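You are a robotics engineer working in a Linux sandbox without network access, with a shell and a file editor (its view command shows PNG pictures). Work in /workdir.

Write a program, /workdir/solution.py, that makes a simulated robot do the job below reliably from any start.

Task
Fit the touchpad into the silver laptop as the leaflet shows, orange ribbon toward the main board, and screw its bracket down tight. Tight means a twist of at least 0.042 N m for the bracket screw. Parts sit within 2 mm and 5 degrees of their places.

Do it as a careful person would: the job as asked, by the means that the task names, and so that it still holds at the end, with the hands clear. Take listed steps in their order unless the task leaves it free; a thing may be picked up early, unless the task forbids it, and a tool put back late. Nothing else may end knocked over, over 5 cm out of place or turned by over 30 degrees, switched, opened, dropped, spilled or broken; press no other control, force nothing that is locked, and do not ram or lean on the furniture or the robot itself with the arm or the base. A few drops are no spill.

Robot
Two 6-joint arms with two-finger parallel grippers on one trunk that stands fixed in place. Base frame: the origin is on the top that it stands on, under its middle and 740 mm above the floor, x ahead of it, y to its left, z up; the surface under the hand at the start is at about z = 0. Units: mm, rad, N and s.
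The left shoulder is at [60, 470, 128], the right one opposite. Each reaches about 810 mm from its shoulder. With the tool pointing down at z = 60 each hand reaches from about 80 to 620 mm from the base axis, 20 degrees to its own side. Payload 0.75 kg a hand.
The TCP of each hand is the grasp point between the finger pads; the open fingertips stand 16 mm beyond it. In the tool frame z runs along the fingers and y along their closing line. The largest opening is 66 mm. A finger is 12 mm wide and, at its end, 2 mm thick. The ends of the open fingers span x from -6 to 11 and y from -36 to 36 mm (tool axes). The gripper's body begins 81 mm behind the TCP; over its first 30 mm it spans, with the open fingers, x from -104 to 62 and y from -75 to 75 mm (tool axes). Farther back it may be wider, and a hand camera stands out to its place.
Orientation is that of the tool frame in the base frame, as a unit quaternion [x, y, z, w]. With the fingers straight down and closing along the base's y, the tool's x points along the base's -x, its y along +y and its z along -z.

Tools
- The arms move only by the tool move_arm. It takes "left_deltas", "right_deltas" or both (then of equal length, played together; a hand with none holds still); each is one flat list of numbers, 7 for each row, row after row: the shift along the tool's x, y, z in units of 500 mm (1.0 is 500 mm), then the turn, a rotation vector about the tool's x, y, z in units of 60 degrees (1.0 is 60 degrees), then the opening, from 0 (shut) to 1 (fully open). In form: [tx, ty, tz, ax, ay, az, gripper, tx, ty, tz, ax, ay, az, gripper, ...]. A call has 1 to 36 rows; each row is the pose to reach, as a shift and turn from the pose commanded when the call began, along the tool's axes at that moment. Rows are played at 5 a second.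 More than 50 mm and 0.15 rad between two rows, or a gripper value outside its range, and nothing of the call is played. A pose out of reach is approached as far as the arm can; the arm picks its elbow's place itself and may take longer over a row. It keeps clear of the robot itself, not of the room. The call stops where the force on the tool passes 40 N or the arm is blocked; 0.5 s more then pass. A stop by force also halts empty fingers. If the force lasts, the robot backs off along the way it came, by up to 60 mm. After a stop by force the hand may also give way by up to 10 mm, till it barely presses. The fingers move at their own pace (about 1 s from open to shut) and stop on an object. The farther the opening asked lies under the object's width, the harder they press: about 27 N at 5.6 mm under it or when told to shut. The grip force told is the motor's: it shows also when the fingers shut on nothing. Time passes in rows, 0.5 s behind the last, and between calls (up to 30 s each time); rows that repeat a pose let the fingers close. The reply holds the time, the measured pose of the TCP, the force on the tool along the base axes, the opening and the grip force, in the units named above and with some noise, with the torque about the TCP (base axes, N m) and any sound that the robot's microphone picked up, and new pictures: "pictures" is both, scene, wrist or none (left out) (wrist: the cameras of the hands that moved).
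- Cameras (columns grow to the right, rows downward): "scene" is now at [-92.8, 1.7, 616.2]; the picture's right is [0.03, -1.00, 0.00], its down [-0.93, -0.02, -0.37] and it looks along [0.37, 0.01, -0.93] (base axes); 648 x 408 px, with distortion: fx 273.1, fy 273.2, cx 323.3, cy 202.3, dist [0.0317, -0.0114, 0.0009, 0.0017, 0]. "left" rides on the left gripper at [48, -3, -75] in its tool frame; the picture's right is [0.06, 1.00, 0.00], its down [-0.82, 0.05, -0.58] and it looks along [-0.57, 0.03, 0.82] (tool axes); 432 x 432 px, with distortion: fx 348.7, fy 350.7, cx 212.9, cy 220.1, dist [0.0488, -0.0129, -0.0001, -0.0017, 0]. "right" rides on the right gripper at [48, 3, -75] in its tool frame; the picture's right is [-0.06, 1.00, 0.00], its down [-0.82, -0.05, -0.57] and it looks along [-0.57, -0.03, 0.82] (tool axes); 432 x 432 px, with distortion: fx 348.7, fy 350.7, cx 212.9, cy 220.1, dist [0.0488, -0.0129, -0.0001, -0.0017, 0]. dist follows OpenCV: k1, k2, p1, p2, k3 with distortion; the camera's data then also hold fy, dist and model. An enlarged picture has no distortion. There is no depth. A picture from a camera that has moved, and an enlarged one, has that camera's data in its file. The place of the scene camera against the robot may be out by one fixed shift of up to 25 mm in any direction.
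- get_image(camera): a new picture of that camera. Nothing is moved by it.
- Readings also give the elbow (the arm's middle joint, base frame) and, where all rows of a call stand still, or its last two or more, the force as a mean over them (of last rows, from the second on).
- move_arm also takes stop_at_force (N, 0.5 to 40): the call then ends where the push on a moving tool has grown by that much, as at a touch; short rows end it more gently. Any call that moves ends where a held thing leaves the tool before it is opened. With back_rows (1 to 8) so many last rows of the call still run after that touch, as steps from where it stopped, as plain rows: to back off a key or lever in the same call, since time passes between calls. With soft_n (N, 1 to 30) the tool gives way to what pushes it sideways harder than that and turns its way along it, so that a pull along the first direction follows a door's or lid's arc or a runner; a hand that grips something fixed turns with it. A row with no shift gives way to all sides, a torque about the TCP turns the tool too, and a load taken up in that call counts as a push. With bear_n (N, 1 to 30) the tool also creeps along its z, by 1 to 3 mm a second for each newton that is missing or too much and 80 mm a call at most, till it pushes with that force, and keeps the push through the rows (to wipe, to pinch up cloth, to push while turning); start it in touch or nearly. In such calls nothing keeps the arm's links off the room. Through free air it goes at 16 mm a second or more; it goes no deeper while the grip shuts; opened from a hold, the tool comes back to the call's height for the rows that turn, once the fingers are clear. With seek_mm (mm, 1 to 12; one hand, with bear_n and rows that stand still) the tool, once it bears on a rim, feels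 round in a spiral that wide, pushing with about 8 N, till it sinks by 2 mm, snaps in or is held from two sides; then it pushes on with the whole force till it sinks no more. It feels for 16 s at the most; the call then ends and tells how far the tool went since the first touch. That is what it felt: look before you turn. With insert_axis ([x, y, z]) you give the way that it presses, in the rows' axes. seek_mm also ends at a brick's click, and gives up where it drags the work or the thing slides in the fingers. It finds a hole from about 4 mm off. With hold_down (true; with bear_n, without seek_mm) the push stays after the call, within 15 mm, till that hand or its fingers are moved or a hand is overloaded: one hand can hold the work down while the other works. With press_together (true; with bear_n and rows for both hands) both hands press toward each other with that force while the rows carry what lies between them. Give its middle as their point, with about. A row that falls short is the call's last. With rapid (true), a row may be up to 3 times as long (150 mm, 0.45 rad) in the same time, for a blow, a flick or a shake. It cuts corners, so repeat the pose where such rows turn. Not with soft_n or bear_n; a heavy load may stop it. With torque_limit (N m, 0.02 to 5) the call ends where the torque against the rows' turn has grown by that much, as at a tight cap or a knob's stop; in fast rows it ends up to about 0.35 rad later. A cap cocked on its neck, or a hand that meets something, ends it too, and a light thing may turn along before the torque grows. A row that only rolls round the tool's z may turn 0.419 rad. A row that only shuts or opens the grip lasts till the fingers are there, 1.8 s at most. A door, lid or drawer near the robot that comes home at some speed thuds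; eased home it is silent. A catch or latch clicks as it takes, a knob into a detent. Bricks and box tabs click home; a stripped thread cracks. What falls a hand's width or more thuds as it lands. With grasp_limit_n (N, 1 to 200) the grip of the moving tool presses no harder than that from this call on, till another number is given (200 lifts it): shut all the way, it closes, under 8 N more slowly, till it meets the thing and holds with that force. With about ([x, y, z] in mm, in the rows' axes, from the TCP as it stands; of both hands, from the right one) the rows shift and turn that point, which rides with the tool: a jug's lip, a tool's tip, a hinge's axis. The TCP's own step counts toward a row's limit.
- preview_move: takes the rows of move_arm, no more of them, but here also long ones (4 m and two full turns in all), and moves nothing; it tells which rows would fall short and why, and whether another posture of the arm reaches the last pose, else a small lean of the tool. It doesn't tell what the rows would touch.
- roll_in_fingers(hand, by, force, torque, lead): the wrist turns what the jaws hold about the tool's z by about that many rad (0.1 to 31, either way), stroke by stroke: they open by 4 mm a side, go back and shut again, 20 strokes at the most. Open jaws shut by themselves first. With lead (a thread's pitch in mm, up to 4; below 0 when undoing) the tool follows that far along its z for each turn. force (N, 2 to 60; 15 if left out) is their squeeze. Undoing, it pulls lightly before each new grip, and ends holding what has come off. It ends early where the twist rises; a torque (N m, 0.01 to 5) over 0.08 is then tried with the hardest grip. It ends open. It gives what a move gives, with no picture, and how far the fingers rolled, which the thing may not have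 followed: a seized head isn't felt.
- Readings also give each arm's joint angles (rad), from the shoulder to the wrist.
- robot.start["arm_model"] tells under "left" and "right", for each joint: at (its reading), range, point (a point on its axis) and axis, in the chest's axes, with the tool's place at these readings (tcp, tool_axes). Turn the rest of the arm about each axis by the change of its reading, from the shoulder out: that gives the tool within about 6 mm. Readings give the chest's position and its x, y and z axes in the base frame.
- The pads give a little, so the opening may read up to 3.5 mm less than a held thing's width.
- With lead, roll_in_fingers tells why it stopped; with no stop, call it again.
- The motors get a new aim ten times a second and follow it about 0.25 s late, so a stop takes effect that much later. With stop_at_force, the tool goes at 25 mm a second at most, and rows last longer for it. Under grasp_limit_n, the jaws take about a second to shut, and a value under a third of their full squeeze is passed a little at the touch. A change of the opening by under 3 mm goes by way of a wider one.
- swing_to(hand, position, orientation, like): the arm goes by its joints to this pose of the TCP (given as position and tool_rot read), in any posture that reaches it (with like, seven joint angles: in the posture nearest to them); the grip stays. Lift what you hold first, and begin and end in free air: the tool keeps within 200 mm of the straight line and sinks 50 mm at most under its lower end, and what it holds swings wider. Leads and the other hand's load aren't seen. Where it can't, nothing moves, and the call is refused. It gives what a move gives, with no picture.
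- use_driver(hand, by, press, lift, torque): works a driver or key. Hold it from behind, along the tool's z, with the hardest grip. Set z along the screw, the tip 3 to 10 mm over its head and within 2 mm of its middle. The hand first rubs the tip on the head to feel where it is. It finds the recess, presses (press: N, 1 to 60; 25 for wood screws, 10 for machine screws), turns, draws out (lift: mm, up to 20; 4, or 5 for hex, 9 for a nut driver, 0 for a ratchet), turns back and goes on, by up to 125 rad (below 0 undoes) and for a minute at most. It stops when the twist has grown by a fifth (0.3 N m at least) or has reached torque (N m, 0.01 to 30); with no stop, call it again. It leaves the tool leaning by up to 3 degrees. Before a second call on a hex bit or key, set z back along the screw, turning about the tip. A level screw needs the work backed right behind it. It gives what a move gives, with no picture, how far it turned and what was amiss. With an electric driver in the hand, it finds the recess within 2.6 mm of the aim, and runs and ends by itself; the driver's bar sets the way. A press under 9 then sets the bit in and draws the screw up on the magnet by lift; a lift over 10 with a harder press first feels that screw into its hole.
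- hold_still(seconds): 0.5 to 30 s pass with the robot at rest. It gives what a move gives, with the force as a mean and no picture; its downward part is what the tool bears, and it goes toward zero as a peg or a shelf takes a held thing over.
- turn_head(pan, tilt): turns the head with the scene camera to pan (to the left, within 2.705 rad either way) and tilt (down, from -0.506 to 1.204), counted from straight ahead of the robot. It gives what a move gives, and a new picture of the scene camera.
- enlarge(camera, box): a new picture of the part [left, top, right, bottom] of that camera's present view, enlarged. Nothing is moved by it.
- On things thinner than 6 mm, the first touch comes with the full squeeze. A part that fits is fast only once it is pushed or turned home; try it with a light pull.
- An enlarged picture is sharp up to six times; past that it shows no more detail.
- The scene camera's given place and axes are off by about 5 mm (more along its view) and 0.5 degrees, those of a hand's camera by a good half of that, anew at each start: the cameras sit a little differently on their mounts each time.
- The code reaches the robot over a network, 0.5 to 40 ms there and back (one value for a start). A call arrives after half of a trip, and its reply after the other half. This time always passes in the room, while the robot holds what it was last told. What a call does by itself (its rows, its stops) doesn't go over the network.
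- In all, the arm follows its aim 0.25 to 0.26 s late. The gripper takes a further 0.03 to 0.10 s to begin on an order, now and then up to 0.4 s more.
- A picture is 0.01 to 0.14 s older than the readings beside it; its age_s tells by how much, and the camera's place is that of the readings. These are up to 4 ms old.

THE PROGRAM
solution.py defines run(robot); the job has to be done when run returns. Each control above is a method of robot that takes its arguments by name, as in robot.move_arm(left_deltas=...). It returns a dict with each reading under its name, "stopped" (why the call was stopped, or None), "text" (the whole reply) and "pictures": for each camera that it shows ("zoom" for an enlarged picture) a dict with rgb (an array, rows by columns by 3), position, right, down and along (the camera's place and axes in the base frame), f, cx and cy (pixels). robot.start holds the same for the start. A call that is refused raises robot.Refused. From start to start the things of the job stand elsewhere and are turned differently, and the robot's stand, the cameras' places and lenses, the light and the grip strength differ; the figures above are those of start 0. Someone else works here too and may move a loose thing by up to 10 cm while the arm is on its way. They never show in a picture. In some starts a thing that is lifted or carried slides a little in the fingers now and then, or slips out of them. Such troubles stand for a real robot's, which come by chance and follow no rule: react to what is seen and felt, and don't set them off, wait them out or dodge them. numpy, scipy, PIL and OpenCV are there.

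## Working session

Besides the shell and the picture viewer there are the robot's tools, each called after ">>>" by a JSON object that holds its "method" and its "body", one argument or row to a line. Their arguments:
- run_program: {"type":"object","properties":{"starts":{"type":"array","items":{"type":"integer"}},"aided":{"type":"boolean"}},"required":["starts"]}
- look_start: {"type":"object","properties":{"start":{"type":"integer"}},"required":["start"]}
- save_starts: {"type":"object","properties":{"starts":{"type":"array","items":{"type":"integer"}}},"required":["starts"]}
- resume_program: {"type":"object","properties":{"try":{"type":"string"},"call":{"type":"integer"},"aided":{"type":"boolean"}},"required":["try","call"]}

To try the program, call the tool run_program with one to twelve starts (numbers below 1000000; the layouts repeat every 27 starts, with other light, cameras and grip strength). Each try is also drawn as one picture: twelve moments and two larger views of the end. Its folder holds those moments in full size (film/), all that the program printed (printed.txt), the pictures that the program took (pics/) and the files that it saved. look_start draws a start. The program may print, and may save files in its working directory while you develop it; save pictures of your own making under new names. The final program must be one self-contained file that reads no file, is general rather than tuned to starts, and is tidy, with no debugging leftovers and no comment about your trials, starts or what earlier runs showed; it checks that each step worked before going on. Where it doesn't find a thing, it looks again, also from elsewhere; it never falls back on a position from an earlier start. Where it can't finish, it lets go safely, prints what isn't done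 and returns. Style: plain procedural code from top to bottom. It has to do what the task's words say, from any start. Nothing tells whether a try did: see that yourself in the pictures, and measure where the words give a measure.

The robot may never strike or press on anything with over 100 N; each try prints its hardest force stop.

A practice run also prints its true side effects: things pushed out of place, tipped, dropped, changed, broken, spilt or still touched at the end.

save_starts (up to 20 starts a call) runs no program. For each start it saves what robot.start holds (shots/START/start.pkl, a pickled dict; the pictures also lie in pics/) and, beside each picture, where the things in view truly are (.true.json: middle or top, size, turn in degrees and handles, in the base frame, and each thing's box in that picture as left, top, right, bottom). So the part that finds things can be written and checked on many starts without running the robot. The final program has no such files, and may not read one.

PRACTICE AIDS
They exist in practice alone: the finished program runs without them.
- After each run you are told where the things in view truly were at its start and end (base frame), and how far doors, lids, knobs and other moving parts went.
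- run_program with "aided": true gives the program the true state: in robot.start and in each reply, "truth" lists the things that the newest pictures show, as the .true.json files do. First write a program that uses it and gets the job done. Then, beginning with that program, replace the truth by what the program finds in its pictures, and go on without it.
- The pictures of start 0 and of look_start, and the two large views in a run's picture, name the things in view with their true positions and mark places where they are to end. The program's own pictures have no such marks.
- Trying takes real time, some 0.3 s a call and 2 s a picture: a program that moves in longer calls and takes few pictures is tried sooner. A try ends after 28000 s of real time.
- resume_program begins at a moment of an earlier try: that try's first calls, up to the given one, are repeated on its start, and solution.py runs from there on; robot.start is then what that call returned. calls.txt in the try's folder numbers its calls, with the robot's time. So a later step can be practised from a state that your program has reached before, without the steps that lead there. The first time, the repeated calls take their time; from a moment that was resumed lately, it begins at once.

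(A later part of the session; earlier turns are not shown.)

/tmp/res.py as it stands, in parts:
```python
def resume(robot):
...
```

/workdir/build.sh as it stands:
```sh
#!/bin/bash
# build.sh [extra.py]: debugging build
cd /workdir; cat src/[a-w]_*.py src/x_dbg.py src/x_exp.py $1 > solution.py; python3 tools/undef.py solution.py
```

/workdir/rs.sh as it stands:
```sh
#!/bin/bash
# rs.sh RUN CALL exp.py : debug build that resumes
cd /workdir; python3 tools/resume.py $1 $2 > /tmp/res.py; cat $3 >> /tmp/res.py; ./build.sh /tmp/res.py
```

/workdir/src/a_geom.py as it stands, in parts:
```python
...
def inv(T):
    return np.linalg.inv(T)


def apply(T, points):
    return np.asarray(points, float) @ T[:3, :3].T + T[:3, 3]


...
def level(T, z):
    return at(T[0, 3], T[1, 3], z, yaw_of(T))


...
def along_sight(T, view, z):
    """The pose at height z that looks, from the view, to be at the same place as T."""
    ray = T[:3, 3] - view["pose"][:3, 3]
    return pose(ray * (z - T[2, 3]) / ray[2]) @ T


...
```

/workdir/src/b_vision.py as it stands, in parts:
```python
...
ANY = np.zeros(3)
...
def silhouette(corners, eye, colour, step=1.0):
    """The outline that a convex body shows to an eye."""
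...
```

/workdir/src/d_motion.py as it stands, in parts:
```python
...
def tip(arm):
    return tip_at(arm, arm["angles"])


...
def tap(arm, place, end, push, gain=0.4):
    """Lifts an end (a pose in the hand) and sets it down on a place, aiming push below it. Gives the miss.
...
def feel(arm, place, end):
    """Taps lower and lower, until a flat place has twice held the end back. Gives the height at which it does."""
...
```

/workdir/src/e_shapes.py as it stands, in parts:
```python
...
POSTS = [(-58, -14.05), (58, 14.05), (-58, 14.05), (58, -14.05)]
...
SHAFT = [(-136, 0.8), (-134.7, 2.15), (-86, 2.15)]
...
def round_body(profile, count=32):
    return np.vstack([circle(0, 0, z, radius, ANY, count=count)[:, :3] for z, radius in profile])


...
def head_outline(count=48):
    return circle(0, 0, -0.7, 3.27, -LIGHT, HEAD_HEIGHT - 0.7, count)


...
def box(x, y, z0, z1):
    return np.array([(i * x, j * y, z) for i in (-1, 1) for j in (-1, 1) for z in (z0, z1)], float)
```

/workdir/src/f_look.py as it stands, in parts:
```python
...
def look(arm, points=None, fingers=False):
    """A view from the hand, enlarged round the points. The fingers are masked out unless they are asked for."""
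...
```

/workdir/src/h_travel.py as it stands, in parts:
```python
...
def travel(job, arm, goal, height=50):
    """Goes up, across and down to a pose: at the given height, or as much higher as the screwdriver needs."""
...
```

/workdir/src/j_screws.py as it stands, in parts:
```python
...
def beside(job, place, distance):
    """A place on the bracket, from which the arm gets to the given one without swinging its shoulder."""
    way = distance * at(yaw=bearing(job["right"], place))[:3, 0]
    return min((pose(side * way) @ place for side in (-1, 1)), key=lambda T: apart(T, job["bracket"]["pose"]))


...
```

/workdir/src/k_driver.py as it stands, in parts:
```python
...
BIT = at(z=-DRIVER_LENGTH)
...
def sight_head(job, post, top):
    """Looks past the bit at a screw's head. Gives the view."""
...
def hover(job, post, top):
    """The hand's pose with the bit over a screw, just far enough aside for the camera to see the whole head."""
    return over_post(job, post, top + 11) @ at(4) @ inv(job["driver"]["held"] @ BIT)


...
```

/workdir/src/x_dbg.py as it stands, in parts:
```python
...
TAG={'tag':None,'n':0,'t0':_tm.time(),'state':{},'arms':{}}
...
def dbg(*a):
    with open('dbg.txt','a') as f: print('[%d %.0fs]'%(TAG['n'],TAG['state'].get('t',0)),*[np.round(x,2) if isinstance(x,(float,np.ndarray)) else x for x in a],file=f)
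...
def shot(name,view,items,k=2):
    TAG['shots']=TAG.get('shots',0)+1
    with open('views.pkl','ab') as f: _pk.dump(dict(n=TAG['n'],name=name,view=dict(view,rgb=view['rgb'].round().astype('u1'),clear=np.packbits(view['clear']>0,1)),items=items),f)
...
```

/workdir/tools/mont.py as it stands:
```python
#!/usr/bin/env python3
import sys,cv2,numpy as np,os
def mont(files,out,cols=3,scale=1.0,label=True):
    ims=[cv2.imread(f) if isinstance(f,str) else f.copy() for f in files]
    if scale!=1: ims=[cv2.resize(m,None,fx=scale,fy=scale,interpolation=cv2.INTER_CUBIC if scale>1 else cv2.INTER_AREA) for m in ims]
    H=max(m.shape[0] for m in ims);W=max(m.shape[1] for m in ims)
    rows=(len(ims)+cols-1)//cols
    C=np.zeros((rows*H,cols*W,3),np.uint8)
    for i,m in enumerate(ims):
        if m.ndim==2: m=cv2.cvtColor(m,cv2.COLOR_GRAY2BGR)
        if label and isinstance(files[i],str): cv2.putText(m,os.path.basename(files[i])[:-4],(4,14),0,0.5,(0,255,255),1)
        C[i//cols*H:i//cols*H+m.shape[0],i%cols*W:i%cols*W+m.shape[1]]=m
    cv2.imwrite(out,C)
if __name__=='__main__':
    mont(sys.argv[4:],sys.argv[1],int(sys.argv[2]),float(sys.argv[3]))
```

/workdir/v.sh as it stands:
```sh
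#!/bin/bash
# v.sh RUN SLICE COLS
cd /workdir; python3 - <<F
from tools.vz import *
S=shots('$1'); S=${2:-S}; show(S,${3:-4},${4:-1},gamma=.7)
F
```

```bash
cd /workdir; cat src/g_find.py src/h_travel.py src/i_parts.py src/j_screws.py src/k_driver.py
```

```text
# ---------------------------------------------------------------- finding things on the table


def make_thing(name, outline, z, side, turn=np.pi, cell=1.0, slack=FREE):
    """A thing whose origin stands z above the table and that looks the same after twice the turn.

    Until it is found, its pose only tells on which side of the table the search begins."""
    return dict(name=name, outline=outline, z=z, pose=at(170, 300 * side, z), turn=turn, cell=cell, slack=slack)


def scene_view(robot, head, points):
    picture = robot.enlarge(camera="scene", box=zoom_box(head, camera_pose(head), points))["pictures"]["zoom"]
    return make_view(picture, camera_pose(picture))


def survey(robot, thing):
    """Searches the table tile by tile with the head's camera. Gives a close view of the thing, or None."""
    tiles = [at(x, y, thing["z"]) for x in (90, 310) for y in (-480, -240, 0, 240, 480)]
    tiles.sort(key=lambda tile: apart(tile, thing["pose"]))
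    for pan in (0, 0.5, -0.5):
        head = robot.turn_head(pan=pan, tilt=1.2)["pictures"]["scene"]
        for tile in tiles:
            view = scene_view(robot, head, apply(tile, box(190, 190, 0, 0)))
            T, score = search(view, outline_in(view, thing, tile), tile, 130, yaws_within(thing["turn"], 0.09), 2.0)
            dbg('tile', thing['name'], tile[:2, 3], score, T[:2, 3], yaw_of(T) * 57.3); shot('tile ' + thing['name'], view, [(outline_in(view, thing, T), T)])  # DBG
            if score < 0.25:
                continue
            if thing["turn"] < np.pi and np.sin(yaw_of(T)) > 0:
                T = T @ at(yaw=np.pi)
            view = scene_view(robot, head, apply(T, 1.2 * outline_in(view, thing, T)[:, :3]))
            found = dict(thing, pose=T)
            if locate(found, view, 12, 0.1, FROM_AFAR):
                thing.update(pose=level(found["pose"], thing["z"]), seen=found["pose"])
                return view
    return None


# ---------------------------------------------------------------- getting to a thing


def driver_gap(job, arm, T):
    """How far the hand at pose T stays from the screwdriver in its stand."""
    if arm["holds"] is job["driver"]:
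        return np.inf
    half = arm["opening"] / 2
    hand = [((-13, -half - 14, -30), (15, half + 14, 0)), ((-27, -half - 36, -96), (25, half + 36, -30)),
            ((-25, -75, -250), (25, 75, -96)), ((-104, -24, -250), (62, 24, -80))]
    axis = apply(inv(T) @ job["stand"]["pose"], np.outer(np.linspace(0, DRIVER_LENGTH, 18), (0, 0, 1)))
    return min(np.linalg.norm(axis - np.clip(axis, *corners), axis=1).min() for corners in hand) - 10


def travel(job, arm, goal, height=50):
    """Goes up, across and down to a pose: at the given height, or as much higher as the screwdriver needs."""
    while height < 175:
        poses = line_of_poses(arm, raised(tip(arm), height), raised(goal, height), 100)
        if min(driver_gap(job, arm, T) for T in poses) > 25:
            break
        height += 20
    for T in (raised(tip(arm), height), raised(goal, height), goal):
        if norm(gap(tip(arm), T) * np.repeat([1, 100], 3)) > 3:
            need(move(arm, T) or apart(tip(arm), T) < 5, f"the {arm['hand']} arm was stopped on its way")


def rest(job, arm):
    """Takes an arm out of the head camera's view and out of the other arm's way."""
    side = np.sign(arm["chain"]["points"][0, 1])
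    move(arm, raised(tip(arm), 180))
    arm["opening"] = OPEN
    travel(job, arm, over(at(290, 300 * side, 260), yaw=-0.6 * side), 180)


def find(job, thing):
    """Finds a thing with the head's camera; of the rack it also counts the screws."""
    view = survey(job["robot"], thing)
    need(view is not None, f"the {thing['name']} was not found")
    if thing is job["rack"]:
        heads = {x: dict(job["screw"], pose=thing["seen"] @ at(x, 0, RACK_TO_HEAD)) for x in RACK_HOLES}
        stock_rack(thing, [x for x, head in heads.items() if locate(head, view)])


def stock_rack(rack, screws):
    rack.update(screws=screws, outline=rack_outline(screws))


def reach_for(job, arm, thing, grasps, height):
    """Brings the hand to a height above a thing, and follows the thing if it is no longer where it was.

    grasps(arm, thing) lists poses of the hand in the thing's frame; gives the first that the arm has room for."""
    for _ in range(4):
        before = thing["pose"]
        for grasp in grasps(arm, thing):
            way_down = [at(z=z) @ before @ grasp for z in (height, height / 2, 0)]
            clear = thing is job["stand"] or min(driver_gap(job, arm, T) for T in way_down) > 12
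            if clear and reaches(arm, way_down):
                break
        else:
            raise Trouble(f"the {thing['name']} lies where the arm can't take it")
        dbg('grasp', thing['name'], (before @ grasp)[:3, 3], angles_for(arm, before @ grasp, arm['angles'])[5], tilt_of(grasp))  # DBG
        travel(job, arm, way_down[0])
        view = look(arm)
        if not locate(thing, view, 15, 0.1) and not locate(thing, view, 120, np.pi, heights=(-8, 0, 8)):
            opening = arm["opening"]
            rest(job, arm)
            find(job, thing)
            arm["opening"] = opening
        elif apart(before, thing["pose"]) < 15 and norm(gap(before, thing["pose"])[3:]) < 0.15:
            return grasp
    raise Trouble(f"the hand's camera did not find the {thing['name']}")


def calibrate(job, arm):
    """Learns the arm's offsets and its camera's place from views of the laptop and of its own fingertips."""
    seat = job["seat"]
    side, yaw = (1, np.pi) if arm["hand"] == "right" else (-1, 0)
    lost = f"the {arm['hand']} hand's camera did not find the laptop"
    arm["opening"] = OPEN
    travel(job, arm, over(seat["pose"], 20 * side, 0, 120, yaw), 190)
    if not sight(arm, seat, look(arm), 75, 0.2, False):
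        rest(job, arm)
        find(job, seat)
        raise Trouble(lost)
    arm["opening"] = 58
    travel(job, arm, over(seat["pose"], 105 * side, 8, 17, yaw))
    need(find_fingers(arm), f"the {arm['hand']} hand's camera did not find its fingers")
    arm["offset_spread"] += np.diag(np.square([0.003] * 8 + [4] * 3))
    sight(arm, seat, look(arm), 8, 0, False)
    arm["opening"] = OPEN
    move(arm, over(seat["pose"], 30 * side, 0, 50, yaw))
    need(sight(arm, seat, look(arm), 8, 0, False), lost)


# ---------------------------------------------------------------- the touchpad and the bracket


def part_grasps(arm, part):
    """Across the part: at its middle if possible, else toward its far end, with the hand leaning outward."""
    return [over(at(), shift, 0, -part["depth"], 0, lean)
            for shift, lean in ((3.7, 0), (14, 0), (24, 0), (14, 0.2), (24, 0.2), (30, 0.35), (30, 0.5))]


def take_part(job, part):
    arm = job["left"]
    arm["opening"] = OPEN
    grasp = reach_for(job, arm, part, part_grasps, 80)
    for height, speed in ((22, 150), (0, 30)):
        move(arm, part["pose"] @ at(z=height) @ grasp, speed)
        need(locate(part, look(arm), 4), f"the {part['name']} was gone when the hand came down")
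    settle(arm, part["pose"] @ grasp, 1.5, 0.7, 0.02, tries=8)
    grab(arm, part)
    part["outline"] = part["later_outline"]
    move(arm, at(z=25) @ tip(arm), 60)


def check_part(job, part):
    """Looks at a part in the laptop. Tells whether it lies flat in its place."""
    arm, seat = job["left"], job["seat"]
    arm["opening"] = OPEN
    move(arm, over(seat["pose"], -30, 0, 50))
    view = look(arm)
    laptop = dict(seat, outline=part["around"])
    need(locate(part, view, 8, 0.1), f"the {part['name']} was not seen in the laptop")
    need(locate(laptop, view, 4, slack=[20, 20, 0.5, 0.003, 0.003, 0.02]), "the laptop was not seen")
    miss = gap(at(z=part["top"]), inv(laptop["pose"]) @ part["pose"])
    dbg('PLACED', part['name'], miss * DEG, tr(part['name'], 'laptop'))  # DBG
    return norm(miss[:2]) < 1.5 and abs(miss[2]) < 1.0 and np.abs(miss[3:]).max() < 0.025


def fit_part(job, part):
    arm, seat = job["left"], job["seat"]
    if not arm["holds"]:
        take_part(job, part)
    for height in (18, 9):
        goal = seat["pose"] @ at(z=part["top"] + height) @ inv(part["held"])
        travel(job, arm, goal, 45 if apart(tip(arm), goal) > 15 else 0)
        view = look(arm)
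        need(locate_in_hand(arm, view, 15), f"the {part['name']} was not seen in the fingers")
        hide(view, apply(part["pose"], part["body"]), 3)
        need(locate(seat, view, 4, slack=[20, 20, 0.3, 0.003, 0.003, 0.01]), "the seat was not seen")
        seat["pose"] = level(seat["pose"], seat["z"])
    goal = seat["pose"] @ at(z=part["top"]) @ inv(part["held"])
    settle(arm, at(z=7) @ goal, 0.6, 1.5, point=part["held"][:3, 3])
    for height in (3, 0, -0.7):
        move(arm, at(z=height) @ goal, 10)
        dbg('lower', height, gap(goal, tip(arm)) * DEG, arm['force'])  # DBG
    release(arm)
    move(arm, at(z=25) @ goal, 40)
    need(check_part(job, part), f"the {part['name']} does not lie flat in its place")
    seat["outline"] = part["around"]


# ---------------------------------------------------------------- setting the screws by hand

STROKE = 2.8
PITCH = 0.5
PINCH = over(at(), 2.0, 0, 0.35 - HEAD_HEIGHT)


def screw_grasps(arm, rack):
    """At each screw left in the rack, the least rolled wrist first."""
    return [at(x, 0, RACK_TO_HEAD, bearing(arm, rack["pose"] @ at(x)) - yaw_of(rack["pose"]) + turn) @ PINCH
            for turn in (0, 0.4, -0.4, 0.8, -0.8, 1.2, -1.2, 1.6, -1.6, 2.2, -2.2, 2.8, -2.8) for x in rack["screws"]]


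def pinch(arm, screw):
    """Grips a screw by the whole height of its head, and evenly from both sides, since it tips over otherwise."""
    goal = screw["pose"] @ PINCH
    arm["opening"] = 12
    tap(arm, goal, at(), -1.5, 0)
    for _ in range(8):
        settle(arm, goal, 0.45, 0.2, 0.02, tries=15)
        grip(arm, 0)
        miss = apply(inv(goal), tip(arm)[:3, 3])
        dbg('pinch', arm['width'], miss)  # DBG
        shot('in', look(arm, apply(tip(arm) @ at(5), box(12, 12, 0, 0)), fingers=True), [(held_head_outline(), screw['pose'])])  # DBG
        if abs(arm["width"] - screw["width"]) < 0.45 and (np.abs(miss) < (1.5, 0.6, 0.35)).all():
            return hold(arm, screw)
        grip(arm, 10)
    grip(arm, 16)
    raise Trouble("the fingers did not get hold of the screw")


def beside_seat(job, arm, height):
    """A pose with room for the hand to turn, from which it gets to the rack without nearing the trunk."""
    place = job["seat"]["pose"] @ at(110, 30, height)
    return over(at(*place[:3, 3], bearing(arm, place)))


def take_screw(job):
    arm, rack, screw = job["right"], job["rack"], job["screw"]
    arm["opening"] = 40
    if apart(tip(arm), job["seat"]["pose"]) < 100:
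        travel(job, arm, beside_seat(job, arm, 60))
    need(rack["screws"], "no screw is left in the rack")
    grasp = reach_for(job, arm, rack, screw_grasps, 70)
    x = min(rack["screws"], key=lambda x: abs(x - grasp[0, 3]))
    place = at(x, 0, RACK_TO_HEAD, yaw_of(grasp) + np.pi)
    arm["opening"] = 16
    move(arm, rack["pose"] @ at(z=12) @ grasp, 80)
    view = look(arm, apply(rack["pose"] @ place, box(24, 24, -8, 0)))
    seen = locate(rack, view, 4, slack=[5, 5, 1, 0.005, 0.005, 0.01])
    screw.update(pose=rack["pose"] @ place, outline=head_outline())
    if not seen or not locate(screw, view):
        rest(job, arm)
        find(job, rack)
        raise Trouble("the screw was gone when the hand came down")
    ridge = rack["pose"] @ at(-15 * np.sign(x), 0, -HEAD_HEIGHT) @ place
    arm["opening"] = 3
    top = feel(arm, over(level(ridge, ridge[2, 3])), at(3.5)) + HEAD_HEIGHT
    screw["pose"] = level(along_sight(screw["pose"], view, top), top)
    pinch(arm, screw)
    screw["outline"] = held_head_outline()
    stock_rack(rack, [other for other in rack["screws"] if other != x])
    move(arm, at(z=12) @ tip(arm), 20)
    travel(job, arm, beside_seat(job, arm, 30), 35)


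def over_post(job, post, height):
    """The frame at a height above one of the bracket's holes, turned so that the wrist has a full stroke ahead."""
    place = job["bracket"]["pose"] @ at(*post, height)
    return at(*place[:3, 3], bearing(job["right"], place) + STROKE)


def beside(job, place, distance):
    """A place on the bracket, from which the arm gets to the given one without swinging its shoulder."""
    way = distance * at(yaw=bearing(job["right"], place))[:3, 0]
    return min((pose(side * way) @ place for side in (-1, 1)), key=lambda T: apart(T, job["bracket"]["pose"]))


def start_screw(job, post):
    """Sets a screw into a hole of the bracket and gives it its first turn."""
    arm, screw, hole = job["right"], job["screw"], job["hole"]
    if not arm["holds"]:
        take_screw(job)
    hole["pose"] = over_post(job, post, 0)
    goal = at(z=SCREW_LENGTH + 14) @ hole["pose"] @ inv(screw["held"])
    travel(job, arm, goal, 35 if apart(tip(arm), goal) > 8 else 0)
    view = look(arm, apply(tip(arm) @ at(5), box(12, 12, 0, 0)), fingers=True)
    need(locate_in_hand(arm, view, slack=[2, 0.01, 0.1, 0.001, 0.001, 0.001]), "the screw was not seen in the fingers")
    dbg('held', screw['held'][:3, 3])  # DBG
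    need(locate(hole, view, 6), "the bracket's hole was not seen")
    end = screw["held"] @ at(z=-SCREW_LENGTH)
    mouth = along_sight(hole["pose"], view, feel(arm, beside(job, hole["pose"], 6), end))
    need(sink(arm, mouth, end, 0.7, 2.0), "the screw did not go into its hole")
    shot('in', look(arm, apply(tip(arm) @ at(5), box(12, 12, 0, 0)), fingers=True), [(screw['outline'], tip(arm) @ screw['held'])])  # DBG
    roll(arm, STROKE, 0.3, torque_limit=0.04)
    dbg('rolled', gap(mouth, tip(arm) @ end)[:3], tilt_of(tip(arm)) * 57.3, arm['force'], arm['width'], arm['angles'][5])  # DBG
    shot('rolled', look(arm, apply(tip(arm) @ at(5), box(12, 12, 0, 0)), fingers=True), [(screw['outline'], tip(arm) @ screw['held'])])  # DBG
    release(arm)
    move(arm, at(z=12) @ tip(arm), 30)
    screw.update(pose=level(mouth, hole["pose"][2, 3] + 6.5), outline=head_outline())
    seen = locate(screw, look(arm, apply(screw["pose"], box(12, 12, 0, 0))), 4)
    dbg('STARTED', seen, tr('screw', 'laptop'))  # DBG
    need(seen and apart(screw["pose"], mouth) < 2.5, "the screw does not stand in its hole")


# ---------------------------------------------------------------- the screwdriver

SNUG = 0.04
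TIGHT = 0.07
PRESS = 11.0
BIT = at(z=-DRIVER_LENGTH)
DRIVER_DEPTH = 52.0


def driver_grasps(arm, stand):
    """From above, with the hand's long side toward the robot, where nothing tall stands."""
    yaws = bearing(arm, stand["pose"]) - yaw_of(stand["pose"]) + np.array([2.2, 1.6, -1.6, 0])
    return [over(at(), 0, 0, DRIVER_LENGTH - DRIVER_DEPTH, yaw) for yaw in yaws]


def look_at_driver(arm, T):
    return look(arm, apply(T, box(14, 14, -DRIVER_LENGTH - 10, 4)), fingers=True)


def take_driver(job):
    arm, driver, stand = job["right"], job["driver"], job["stand"]
    arm["opening"] = 44
    grasp = reach_for(job, arm, stand, driver_grasps, DRIVER_DEPTH + 30)
    yaw = yaw_of(stand["pose"] @ grasp) + np.pi
    driver["pose"] = at(*stand["pose"][:3, 3], yaw) @ inv(BIT)
    for radius in (8, 3):
        need(locate(driver, look_at_driver(arm, driver["pose"]), radius), "the screwdriver was not seen in its stand")
        goal = over(at(*(driver["pose"] @ BIT)[:3, 3]), 0, 0, DRIVER_LENGTH - DRIVER_DEPTH, yaw)
        move(arm, goal, 60)
    settle(arm, goal, 0.5, 1.5, point=(0, 0, DRIVER_LENGTH - DRIVER_DEPTH), tries=12)
    grab(arm, driver)
    move(arm, at(z=55) @ goal, 40)


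def measure_bit(arm):
    """Measures how the screwdriver lies in the hand. Gives the view, with the screwdriver masked out."""
    driver = arm["holds"]
    view = look_at_driver(arm, tip(arm) @ driver["held"])
    need(locate_in_hand(arm, view, slack=[10, 3, 10, 0.2, 0.2, 0.001]), "the screwdriver was not seen in the fingers")
    dbg('bit', (driver['held'] @ BIT)[:3, 3], tilt_of(driver['held']) * 57.3)  # DBG
    for profile in (SHAFT, COLLAR, HANDLE + CAP):
        hide(view, apply(driver["pose"], round_body(profile)), 1)
    return view


def sight_head(job, post, top):
    """Looks past the bit at a screw's head. Gives the view."""
    view, screw = measure_bit(job["right"]), job["screw"]
    screw.update(pose=over_post(job, post, top), outline=head_outline())
    need(locate(screw, view, 7), "the screw was not seen under the bit")
    job["bracket"]["pose"][:2, 3] += gap(over_post(job, post, top), screw["pose"])[:2]
    return view


def hover(job, post, top):
    """The hand's pose with the bit over a screw, just far enough aside for the camera to see the whole head."""
    return over_post(job, post, top + 11) @ at(4) @ inv(job["driver"]["held"] @ BIT)


def drive_screw(job, post):
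    """Runs a screw down in fast strokes until it is snug, then turns it slowly until it is tight."""
    arm, driver, screw, tops = job["right"], job["driver"], job["screw"], job["tops"]
    if not arm["holds"]:
        take_driver(job)
    goal = hover(job, post, tops[post])
    if apart(tip(arm), goal) > 140:
        travel(job, arm, beside_seat(job, arm, goal[2, 3] + 25))
    travel(job, arm, goal, goal[2, 3] + 3)
    floor, snug = None, False
    for _ in range(16):
        view = sight_head(job, post, tops[post])
        end = driver["held"] @ BIT
        floor = floor or feel(arm, beside(job, level(screw["pose"], job["bracket"]["z"]), 9), end)
        head = along_sight(screw["pose"], view, floor + tops[post])
        sink(arm, head, end, 0.6, 1.5, 3 if tops[post] > HEAD_HEIGHT else 8)
        stopped = False
        if apart(head, tip(arm) @ end) < 2:
            lever = jacobian_at(arm, head[:3, 3])[2]
            step, limit = (0.1, TIGHT) if snug else (0.41, SNUG)
            roll(arm, STROKE, step, PRESS * lever @ lever / JOINT_STIFFNESS, torque_limit=limit)
            stopped = "torque" in (arm["reply"]["stopped"] or "")
            tops[post] = HEAD_HEIGHT if stopped else max(HEAD_HEIGHT, tops[post] - PITCH * STROKE / np.pi)
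        height = (tip(arm) @ end)[2, 3] - floor
        dbg('STROKE', tops[post], gap(head, tip(arm) @ end)[:2], height, arm['force'][2], arm['angles'][5], stopped, near('screw', head))  # DBG
        move(arm, hover(job, post, tops[post]) @ at(yaw=arm["angles"][5] + STROKE), 60, learn=False)
        roll(arm, -STROKE)
        need(not stopped or height < 2.3, "a screw turns hard before its head is down")
        if stopped and snug:
            return
        snug = snug or stopped
    raise Trouble("a screw does not get tight")


def put_driver_back(job):
    arm, driver, stand = job["right"], job["driver"], job["stand"]
    for radius in (60, 4):
        yaw = bearing(arm, stand["pose"]) + 2.2
        goal = at(*stand["pose"][:3, 3], yaw) @ inv(driver["held"] @ BIT)
        travel(job, arm, at(z=50) @ goal, goal[2, 3] + 50)
        view = measure_bit(arm)
        need(locate(stand, view, radius), "the screwdriver's stand was not seen")
    end = driver["held"] @ BIT
    mouth = at(*stand["pose"][:3, 3], yaw) @ at(z=38)
    top = feel(arm, beside(job, mouth, 7), end)
    mouth = at(z=38) @ along_sight(at(z=-38) @ mouth, view, top - 38)
    need(sink(arm, mouth, end, 1.5, 2.5), "the screwdriver did not go into its stand")
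    goal = at(z=-38) @ mouth @ inv(end)
    for height in (28, 1):
        move(arm, at(z=height) @ goal, 20, learn=False)
        dbg('lower', height, gap(goal, tip(arm)) * DEG, arm['force'])  # DBG
        need(gap(goal, tip(arm))[2] < height + 5, "the screwdriver did not go into its stand")
    release(arm)
    grip(arm, 44)
    move(arm, at(z=DRIVER_DEPTH + 30) @ goal, 60)
    driver["pose"] = goal @ driver["held"]
    need(locate(driver, look_at_driver(arm, driver["pose"]), 6), "the screwdriver was not seen in its stand")
```

```bash
cd /workdir; cat src/w_run.py src/x_dbg.py src/x_exp.py tools/resume.py; ls exp tools; cat exp/drive.py; cat tools/vz.py tools/ed.py
```

```text
# ---------------------------------------------------------------- the job


def make_job(robot):
    pad = make_thing("touchpad", pad_outline(), 16, 1)
    pad.update(width=53, depth=3.8, top=4.2, body=box(48, 27, -4, 0), later_outline=pad_outline(),
               around=posts_outline())
    bracket = make_thing("bracket", bracket_outline(LIGHT), 13.2, 1, np.pi / 2)
    bracket.update(width=39, depth=0, top=5.3, body=box(64, 20, -4, 8), later_outline=bracket_outline(ANY),
                   around=laptop_outline())
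    screw = make_thing("screw", head_outline(), 0, -1, 0, 0.3, [5, 5, 0.1, 0.001, 0.001, 0.001])
    driver = make_thing("screwdriver", driver_outline, 0, -1, 0, 0.6, UPRIGHT)
    return dict(robot=robot, left=make_arm(robot, "left"), right=make_arm(robot, "right"), pad=pad, bracket=bracket,
                seat=make_thing("laptop", seat_outline(), 9.3, 0),
                rack=make_thing("screw rack", rack_outline([]), 9, -1, np.pi / 2, slack=LYING),
                stand=make_thing("screwdriver's stand", stand_outline, 8, -1, 0, slack=UPRIGHT),
                hole=dict(screw, name="hole", outline=hole_outline()),
                screw=dict(screw, width=5.6), driver=dict(driver, width=17.7), tops=dict.fromkeys(POSTS, 6.5))


def look_round(job):
    for hand in ("left", "right"):
        rest(job, job[hand])
    for name in ("seat", "stand", "pad", "bracket"):
        find(job, job[name])


def change_hands(job):
    """The left hand makes room, and the right one learns its offsets over the fitted bracket."""
    seat, bracket = job["seat"], job["bracket"]
    rest(job, job["left"])
    for name in ("stand", "rack"):
        find(job, job[name])
    bracket.update(pose=seat["pose"] @ at(z=bracket["top"]), z=seat["z"] + bracket["top"])
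    seat["outline"] = np.vstack([laptop_outline(), moved(bracket["outline"], at(z=bracket["top"]))])
    calibrate(job, job["right"])


def run(robot):
    robot = Spy(robot)  # DBG
    job = make_job(robot)
    TAG['job'] = job  # DBG
    steps = [("find the things", look_round), ("measure the left arm", calibrate, job["left"]),
             ("fit the touchpad", fit_part, job["pad"]), ("fit the bracket", fit_part, job["bracket"]),
             ("measure the right arm", change_hands)]
    for name, step in (("set", start_screw), ("tighten", drive_screw)):
        steps += [(f"{name} screw {k + 1}", step, post) for k, post in enumerate(POSTS)]
    steps += [("put the screwdriver back", put_driver_back), ("take the hand clear", rest, job["right"])]
    for k, (name, step, *arguments) in enumerate(steps):
        dbg('STEP', name, round(_tm.time() - TAG['t0']))  # DBG
        for _ in range(4):
            try:
                step(job, *arguments)
                break
            except (Trouble, robot.Refused) as trouble:
                dbg('TROUBLE', name, trouble)  # DBG
                why = trouble
        else:
            print(f"Stopped, because {why}. Not done: " + ", ".join(step[0] for step in steps[k:]) + ".")
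            return
    print("The touchpad and its bracket are in, and the four screws are tight.")
import pickle as _pk, time as _tm
TAG={'tag':None,'n':0,'t0':_tm.time(),'state':{},'arms':{}}
class Spy:
    def __init__(s,robot):
        s._r=robot; s.start=robot.start; s.Refused=robot.Refused; s._log('start',{},robot.start)
    def _log(s,name,kw,r):
        TAG['state'].update({k:v for k,v in r.items() if k not in('pictures','truth','text','arm_model')})
        if 'truth' in r: TAG['truth']=r['truth']
        d=dict(r); d['what']=('zoom '+kw['camera']) if name=='enlarge' else name; d['kw']=kw; d['tag']=TAG['tag']; d['state']=dict(TAG['state']); d['n']=TAG['n']; d.setdefault('pictures',{})
        d['arms']={h:{k:v for k,v in a.items() if k not in('robot','reply','lens','holds')} for h,a in TAG['arms'].items()}
        d['holds']={h:a['holds'] and a['holds']['name'] for h,a in TAG['arms'].items()}
        if TAG.get('job'): d['job']={k:{a:b for a,b in t.items() if a not in('outline','later_outline','around','information','body')} if isinstance(t,dict) else t for k,t in TAG['job'].items() if k not in('robot','left','right')}
        if name=='enlarge': d['pictures']={}
        if name=='start' and 'first' in TAG: d['first']=TAG['first']
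        for k,t in (TAG.get('job') or {}).items():
            if isinstance(t,dict) and isinstance(t.get('outline'),np.ndarray) and TAG.setdefault('outl',{}).get(k) is not t['outline']:
                TAG['outl'][k]=t['outline']; d.setdefault('outl',{})[k]=t['outline']
        d['real']=_tm.time()-TAG['t0']
        with open('log.pkl','ab') as f: _pk.dump(d,f)
    def __getattr__(s,name):
        def call(**kw):
            r=getattr(s._r,name)(**kw); TAG['n']+=1; s._log(name,kw,r); return r
        return call
def dbg(*a):
    with open('dbg.txt','a') as f: print('[%d %.0fs]'%(TAG['n'],TAG['state'].get('t',0)),*[np.round(x,2) if isinstance(x,(float,np.ndarray)) else x for x in a],file=f)
np.set_printoptions(suppress=True,linewidth=200)
DEG=np.array([1,1,1,57.3,57.3,57.3])
_make_arm=make_arm
def make_arm(robot,hand):
    a=_make_arm(robot,hand); TAG['arms'][hand]=a; return a

def shot(name,view,items,k=2):
    TAG['shots']=TAG.get('shots',0)+1
    with open('views.pkl','ab') as f: _pk.dump(dict(n=TAG['n'],name=name,view=dict(view,rgb=view['rgb'].round().astype('u1'),clear=np.packbits(view['clear']>0,1)),items=items),f)
def truth(name):
    return [t for t in TAG.get('truth',[]) if t['name']==name]
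def near(name,T):
    L=[t for t in TAG.get('truth',[]) if t['name'].endswith(name)]
    L=sorted(L,key=lambda t:np.hypot(*(np.array(t['centre'][:2])+TAG['job']['right']['offset'][8:10]-T[:2,3])))[:1]
    return ' '.join('%s y%d t%d'%([round(v) for v in t['centre']],t['yaw'],t['tilt']) for t in L)
import re
def notes(l):
    return [x for x in l.get('text','').split('\n') if not re.match(r'(t:|left_|right_|chest|head pan|left joints allow|right joints allow)',x) and x.strip()]
def tr(*names):
    return ' '.join('%s:%s y%d t%d'%(t['name'].split()[-1],[round(v) for v in t['centre']],t['yaw'],t['tilt']) for n in names for t in TAG.get('truth',[]) if t['name'].endswith(n))
import sys,base64,zlib
sys.path.insert(0,'/workdir')
from tools.lg import *
L=load(sys.argv[1]); n=int(sys.argv[2])
i=[k for k,l in enumerate(L) if l['n']==n][-1]
nx=L[min(i+1,len(L)-1)]
st=L[0].get('first') or {k:v for k,v in L[0].items() if k not in('truth','arms','state','holds')}
st=dict(st,pictures={c:dict(p,rgb=np.zeros(p['rgb'].shape,'u1')) for c,p in st['pictures'].items()})
outl={}
for l in L[:i+2]: outl.update(l.get('outl',{}))
blob=base64.b64encode(zlib.compress(pickle.dumps((st,nx['arms'],nx['holds'],nx['job'],L[i]['state'],outl)))).decode()
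print(f'''
def resume(robot):
    import base64,zlib
    st,arms,holds,things,state,outl=_pk.loads(zlib.decompress(base64.b64decode("{blob}")))
    TAG['n']={n}; TAG['first']=st; TAG['state']=dict(state)
    robot=Spy(robot); robot.start=st
    job=make_job(robot); TAG['job']=job
    for k,t in things.items():
        if isinstance(t,dict) and k in job: job[k].update(t)
        else: job[k]=t
    for k,o in outl.items(): job[k]['outline']=o
    for h,a in arms.items():
        job[h].update(a,reply=dict(state,text='',stopped=None))
        job[h]['holds']=next((t for t in job.values() if isinstance(t,dict) and holds[h] and t.get('name')==holds[h]),None)
    return job
''')
exp:
bear.py
drive.py
noise.py
tap.py

tools:
an.py
ed.py
lg.py
mont.py
plot.py
resume.py
undef.py
vz.py
def run(robot):
    job=resume(robot); arm=job['right']; job['tops']=dict.fromkeys(POSTS,6.1)
    for post in (POSTS[2],POSTS[1]):
        drive_screw(job,post)
    put_driver_back(job)
from tools.lg import *
def dbg(*a): pass
def shot(*a,**k): pass
DEG=np.array([1,1,1,57.3,57.3,57.3]); TAG={}
for f in sorted(glob.glob('/workdir/src/[a-w]_*.py')): exec(compile(open(f).read(),f,'exec'))
def campose(p):
    T=np.eye(4); U,_,V=np.linalg.svd(np.c_[p['right'],p['down'],p['along']]); T[:3,:3]=U@V; T[:3,3]=p['position']; return T
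def draw(view,items,k=2,raw=None):
    im=np.clip(view['rgb'][:,:,::-1] if raw is None else raw[:,:,::-1],0,255).astype('u1').copy()
    e=cv2.morphologyEx(view['clear'],cv2.MORPH_GRADIENT,np.ones((2,2),'u1'))>0; im[e]=(255,128,0)
    im=cv2.resize(im,None,fx=k,fy=k,interpolation=cv2.INTER_CUBIC)
    for o,T in items:
        _,px,n,d,s=lay_out(view,o,T)
        for p,ok,dd in zip(px,s,d):
            if abs(p).max()<5000: cv2.circle(im,tuple(int(v) for v in (((p+.5)*k-.5)*8).round()),8,((0,0,255) if dd<1 else (0,255,255)) if ok else (255,0,255),-1,cv2.LINE_AA,3)
    return im
from scipy.optimize import least_squares
def bundle(views,Ts,build,par,free,rounds=3,span=3,slack=[30]*3+[.2]*3,priors=None,reach=0.5,minshare=.5):
    par=dict(par)
    for r in range(rounds):
        H=np.zeros((len(free),)*2); g=np.zeros(len(free)); allr=[]
        for i,v in enumerate(views):
            vs=v if isinstance(v,list) else [v]
            pr=None if priors is None else priors[i]
            Ts[i],sh,_=fit([(v,build(par,v)) for v in vs],Ts[i],slack,reach,pr)
            if sh<minshare: continue
            A=[np.zeros((6,len(free)))];B=[np.diag(2/np.array(slack))];R=[np.zeros(6) if pr is None else 2*gap(np.eye(4),inv(Ts[i])@pr)/slack]
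            for v in vs:
                o=build(par,v); os_=[build({**par,k:par[k]+1e-4},v) for k in free]
                pts,px,n,d,s=lay_out(v,o,Ts[i])
                sc=v['f']/np.median(project(v,apply(Ts[i],pts))[1])
                off=find_edges(v,px,n,o[:,9:12],max(span,span*sc/6)); ok=s&np.isfinite(off)&(d<2.5)
                sg=np.hypot(max(.35,.04*sc)*span/3,d)[ok]; res=off[ok]/sg; w=1/np.sqrt(1+(res/2)**2)/sg
                def dv(P,T): return ((project(v,apply(T,P))[0]-px)*n).sum(1)[ok]
                A.append(np.array([dv(pts+(q[:,:3]-o[:,:3] if len(q)==len(o) else 0),Ts[i])/1e-4 for q in os_]).T*w[:,None])
                B.append(np.array([dv(pts,Ts[i]@pose(e[:3],e[3:]))/1e-5 for e in np.eye(6)*1e-5]).T*w[:,None]); R.append(off[ok]*w); allr.append(off[ok])
            A,B,R=np.vstack(A),np.vstack(B),np.concatenate(R)
            Q=np.linalg.qr(B)[0]; A-=Q@(Q.T@A); H+=A.T@A; g+=A.T@R
        H+=np.eye(len(free)); dlt=np.linalg.solve(H,g)
        for k,x in zip(free,dlt): par[k]+=x
    sd=np.sqrt(np.diag(np.linalg.inv(H)))
    print('mad px %.3f'%np.median(np.abs(np.concatenate(allr))),' '.join(f'{k}={par[k]:.2f}({s:.2f})' for k,s in zip(free,sd)))
    return par
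def tool(s,h):
    return pose(s[h+'_position'],Rot.from_quat(s[h+'_tool_rot']).as_rotvec())
def fuse(ch,s,h):
    q=np.array(s[h+'_joint angles'])[JOINTS]; T,J=forward(ch,q); w=1/np.array([.06]*3+[.0008]*3)
    A=np.vstack([J*w[:,None],np.eye(6)/.0006]); return q+np.linalg.lstsq(A,np.r_[gap(T,tool(s,h))*w,np.zeros(6)],rcond=None)[0],J,q
def table(L,ch,h):
    D=[]
    for l in L:
        if h+'_position' not in l: continue
        q,J,qr=fuse(ch,l,h); C=np.eye(4);C[:3,3],C[:3,:3]=l['cmd'][h]; qc=backward(ch,C,q)
        D.append((np.full(6,l['t']),qc,q,J.T@np.r_[np.array(l[h+'_wrist_force'])/1000,l[h+'_moment']],qr))
    return np.array(D)

def shots(run):
    S=[]
    with open(glob.glob(f'/workdir/runs/{run}/views.pkl')[0],'rb') as f:
        while True:
            try: s=pickle.load(f)
            except Exception: break
            v=s['view']; v['rgb']=v['rgb'].astype('f4'); v['clear']=np.unpackbits(v['clear'],1)[:,:v['rgb'].shape[1]]*np.uint8(255); S.append(s)
    return S
def show(S,cols=4,k=1,out='/tmp/a.png',marks=True,gamma=1):
    ims=[]
    for s in S:
        im=draw(s['view'],s['items'] if marks else [],k,255*(s['view']['rgb']/255)**gamma); cv2.putText(im,f"{s['n']} {s['name']}",(4,16),0,.55,(0,255,255),1); ims.append(im)
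    mont(ims,out,cols)
import re
def notes(l):
    return [x for x in l.get('text','').split('\n') if not re.match(r'(t:|left_|right_|chest|head pan|left joints allow|right joints allow)',x) and x.strip()]
def trace(run,h,a,b,point=(0,0,0)):
    L=load(run)
    for i in range(a,min(b+1,len(L)-1)):
        l=L[i]
        if l['what']!='move_arm' or h+'_deltas' not in l['kw']: continue
        A=L[i+1]['arms'][h]; A0=l['arms'][h]; T=tip(A)
        print(l['n'],l['t'],len(l['kw'][h+'_deltas'])//7,np.round(apply(T,point),2),'tilt',np.round(T[:2,2]*57.3,2),'dq',np.round((A['angles']-A0['angles'])*1000,1),'lag',np.round((backward(A['chain'],A['aim'],A['angles'])-A['angles'])*1000,1)[:5],'m',np.round(A0['lag'][:4].ravel()*1000,1))
def sub(f,*pairs):
    f='/workdir/src/'+f if not f.startswith('/') else f
    s=open(f).read()
    for a,b in zip(pairs[::2],pairs[1::2]):
        assert s.count(a)==1,(s.count(a),a)
        s=s.replace(a,b)
    open(f,'w').write(s)
def redef(f,name,text):
    import re
    f='/workdir/src/'+f; s=open(f).read(); a=s.index('def '+name+'(')
    m=re.search(r'\n(?=[^\s)])',s[a:]); b=a+m.end() if m else len(s)
    open(f,'w').write(s[:a]+(text.strip('\n')+'\n\n\n' if text else '')+s[b:])
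```

```bash
cd /workdir; ls old; cat tools/lg.py; cat > exp/rest_look.py <<'E'
def run(robot):
    job=resume(robot); arm=job['right']; post=POSTS[2]; screw=job['screw']; driver=job['driver']
    goal = hover(job, post, 6.1)
    travel(job, arm, goal, goal[2, 3] + 3)
    view = sight_head(job, post, 6.1)
    end = driver["held"] @ BIT
    def close(name):
        v=look(arm, apply(tip(arm)@end, box(10,10,0,0)), fingers=True)
        D=tip(arm)@driver['held']
        shot(name, v, [(silhouette(round_body(SHAFT), apply(inv(D), v['pose'][:3,3]), ANY), D),(head_outline(), head)])
        dbg(name, [ (t['name'],t['centre'],t.get('tilt')) for t in TAG['truth'] if 'driver' in t['name']][:1], (tip(arm)@end)[:3,3])
    head=screw['pose']; close('hover')
    floor = feel(arm, beside(job, level(screw["pose"], job["bracket"]["z"]), 9), end)
    head = along_sight(screw["pose"], view, floor + 6.1)
    dbg('floor', floor, head[:3,3], screw['pose'][:3,3])
    close('floor')
    for k in range(6):
        tap(arm, head, end, 1.8)
        close('tap')
E
./rs.sh 035_start0 337 exp/rest_look.py
```

```text
src1
import pickle,sys,os,glob,numpy as np,cv2
sys.path.insert(0,'/workdir/tools')
from mont import mont
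from plot import plot
from scipy.spatial.transform import Rotation as Rot
np.set_printoptions(suppress=True,linewidth=200,precision=3)
def load(run):
    L=[]
    with open(f'/workdir/runs/{run}/log.pkl','rb') as f:
        while True:
            try: L.append(pickle.load(f))
            except Exception: break
    return L
def pics(L,tag=None,cam=None):
    out=[]
    for i,l in enumerate(L):
        if 'zoom' in l['pictures'] and (tag is None or l['tag']==tag) and (cam is None or l['what']=='zoom '+cam):
            p=dict(l['pictures']['zoom']); p['state']=l['state']; p['cam']=l['what'][5:]; p['i']=i; p['tag']=l['tag']; p['cmd']=l.get('cmd'); out.append(p)
    return out
def bgr(p): return np.ascontiguousarray(p['rgb'][:,:,::-1])
```

>>> {"method": "resume_program", "body": {
  "try": "035_start0",
  "call": 337,
  "aided": true
}}

```text
start 0: the program crashed; ended at 508 s after 4 calls; force stops 0; side effects: tp driver is still touched; picture: runs/043_start0/film.png
truly, at the start (base frame, mm): green touchpad middle [277.0, 342.0, 14.0], turned -103.0 degrees; touchpad bracket middle [190.0, 367.0, 16.0], turned -108.0 degrees; leaflet middle [497.0, 49.0, 133.0], turned -97.0 degrees; small screwdriver middle [325.0, -286.0, 76.0], turned -85.0 degrees; silver laptop middle [208.0, 30.0, 10.0], turned -90.0 degrees; screwdriver stand middle [324.0, -285.0, 23.0], turned -85.0 degrees; parts board middle [234.0, 354.0, 6.0], turned -106.0 degrees; duct tape middle [530.0, -390.0, 24.0], turned -90.0 degrees; screw rack middle [14.0, -237.0, 7.0], turned -77.0 degrees; mug middle [520.0, 430.0, 48.0], turned 60.0 degrees
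truly, at the end (base frame, mm): green touchpad middle [139.0, 28.0, 11.0], turned -90.0 degrees; touchpad bracket middle [139.0, 28.0, 18.0], turned -90.0 degrees; bracket screw middle [125.0, 86.0, 17.0], turned 101.0 degrees; bracket screw middle [153.0, 86.0, 17.0], turned 96.0 degrees; small screwdriver middle [153.0, 88.0, 96.0], turned -149.0 degrees; silver laptop middle [208.0, 29.0, 10.0], turned -90.0 degrees; parts board middle [234.0, 354.0, 6.0], turned -106.0 degrees; leaflet middle [497.0, 49.0, 133.0], turned -97.0 degrees; mug middle [520.0, 430.0, 48.0], turned 60.0 degrees; screw rack middle [16.0, -236.0, 7.0], turned -77.0 degrees; screwdriver stand middle [324.0, -286.0, 23.0], turned -85.0 degrees
Traceback (most recent call last):
  File "solution.py", line 1385, in run
    view = sight_head(job, post, 6.1)
  File "solution.py", line 1190, in sight_head
    need(locate(screw, view, 7), "the screw was not seen under the bit")
    ~~~~^^^^^^^^^^^^^^^^^^^^^^^^^^^^^^^^^^^^^^^^^^^^^^^^^^^^^^^^^^^^^^^^
  File "solution.py", line 12, in need
    raise Trouble(trouble)
<run_path>.Trouble: the screw was not seen under the bit
```

```bash
cd /workdir; cat runs/043_start0/dbg.txt; ./v.sh 043_start0 S 3 2; head -20 runs/042_start0/dbg.txt
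```

```text
[341 508s] locate screwdriver 1.0 1.0 [ 0.06 -0.01 -0.15 -0.06  0.13 -0.  ] @ [143.48  92.48 162.34]
[341 508s] bit [-0.94 -0.25 83.6 ] 0.78
[341 508s] locate screw 0.44 0.45 [ 0.79 -2.62  0.   -0.   -0.    0.  ] @ [146.24  93.38  20.7 ]
[341 508s] locate screwdriver 1.0 1.0 [ 0.07 -0.03 -0.15 -0.06  0.13  0.  ] @ [143.46  91.91 171.03]
[341 508s] bit [-0.96 -0.22 83.6 ] 0.77
[341 508s] locate screw 0.46 1.0 [-1.83 -5.15  0.    0.    0.   -0.  ] @ [143.63  90.86  20.7 ]
[342 511s] tap -4 [ 1.73  4.14 -0.13] 1.3 0.34
[343 513s] tap -4 [-0.97  0.33  4.88] 3.0 1.14
[344 516s] tap 1.0 [ 0.38 -0.12 -0.26] 5.3 1.12
[345 518s] tap 1.86 [-0.28 -0.04 -0.33] 6.3 1.05
[346 520s] tap 1.8 [-0.38 -0.64 -0.01] 6.0 1.22
[347 522s] tap 1.8 [-0.44  0.43  0.04] 6.1 0.92
[348 525s] tap 1.8 [ 0.48  0.58 -0.3 ] 5.0 0.88
[349 529s] STROKE 5.65 [-0.69  0.73] 4.97 7.9 2.79 False [153, 86, 17] y12 t0
[353 534s] locate screwdriver 1.0 1.0 [-0.25  0.21  0.15 -0.11 -0.39  0.  ] @ [141.76  88.45 166.01]
[353 534s] bit [-0.65  0.38 83.44] 0.92
[353 534s] locate screw 0.78 0.96 [-0.5   0.78  0.01  0.   -0.    0.  ] @ [143.13  91.63  20.26]
[354 536s] tap 1.8 [ 0.43  0.04 -0.65] 6.0 0.87
[355 541s] STROKE 5.21 [1.1  0.91] 6.54 1.5 2.79 False [153, 86, 17] y-109 t0
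[359 546s] locate screwdriver 1.0 1.0 [-0.15 -0.33  0.01  0.41 -0.2   0.  ] @ [141.02  89.07 163.24]
[359 546s] bit [ 0.07  0.29 83.42] 1.35
[359 546s] locate screw 0.77 1.0 [ 0.01  0.51  0.    0.   -0.    0.  ] @ [143.14  92.14  19.81]
[360 549s] tap 1.8 [ 0.33  0.24 -0.5 ] 5.7 1.35
```

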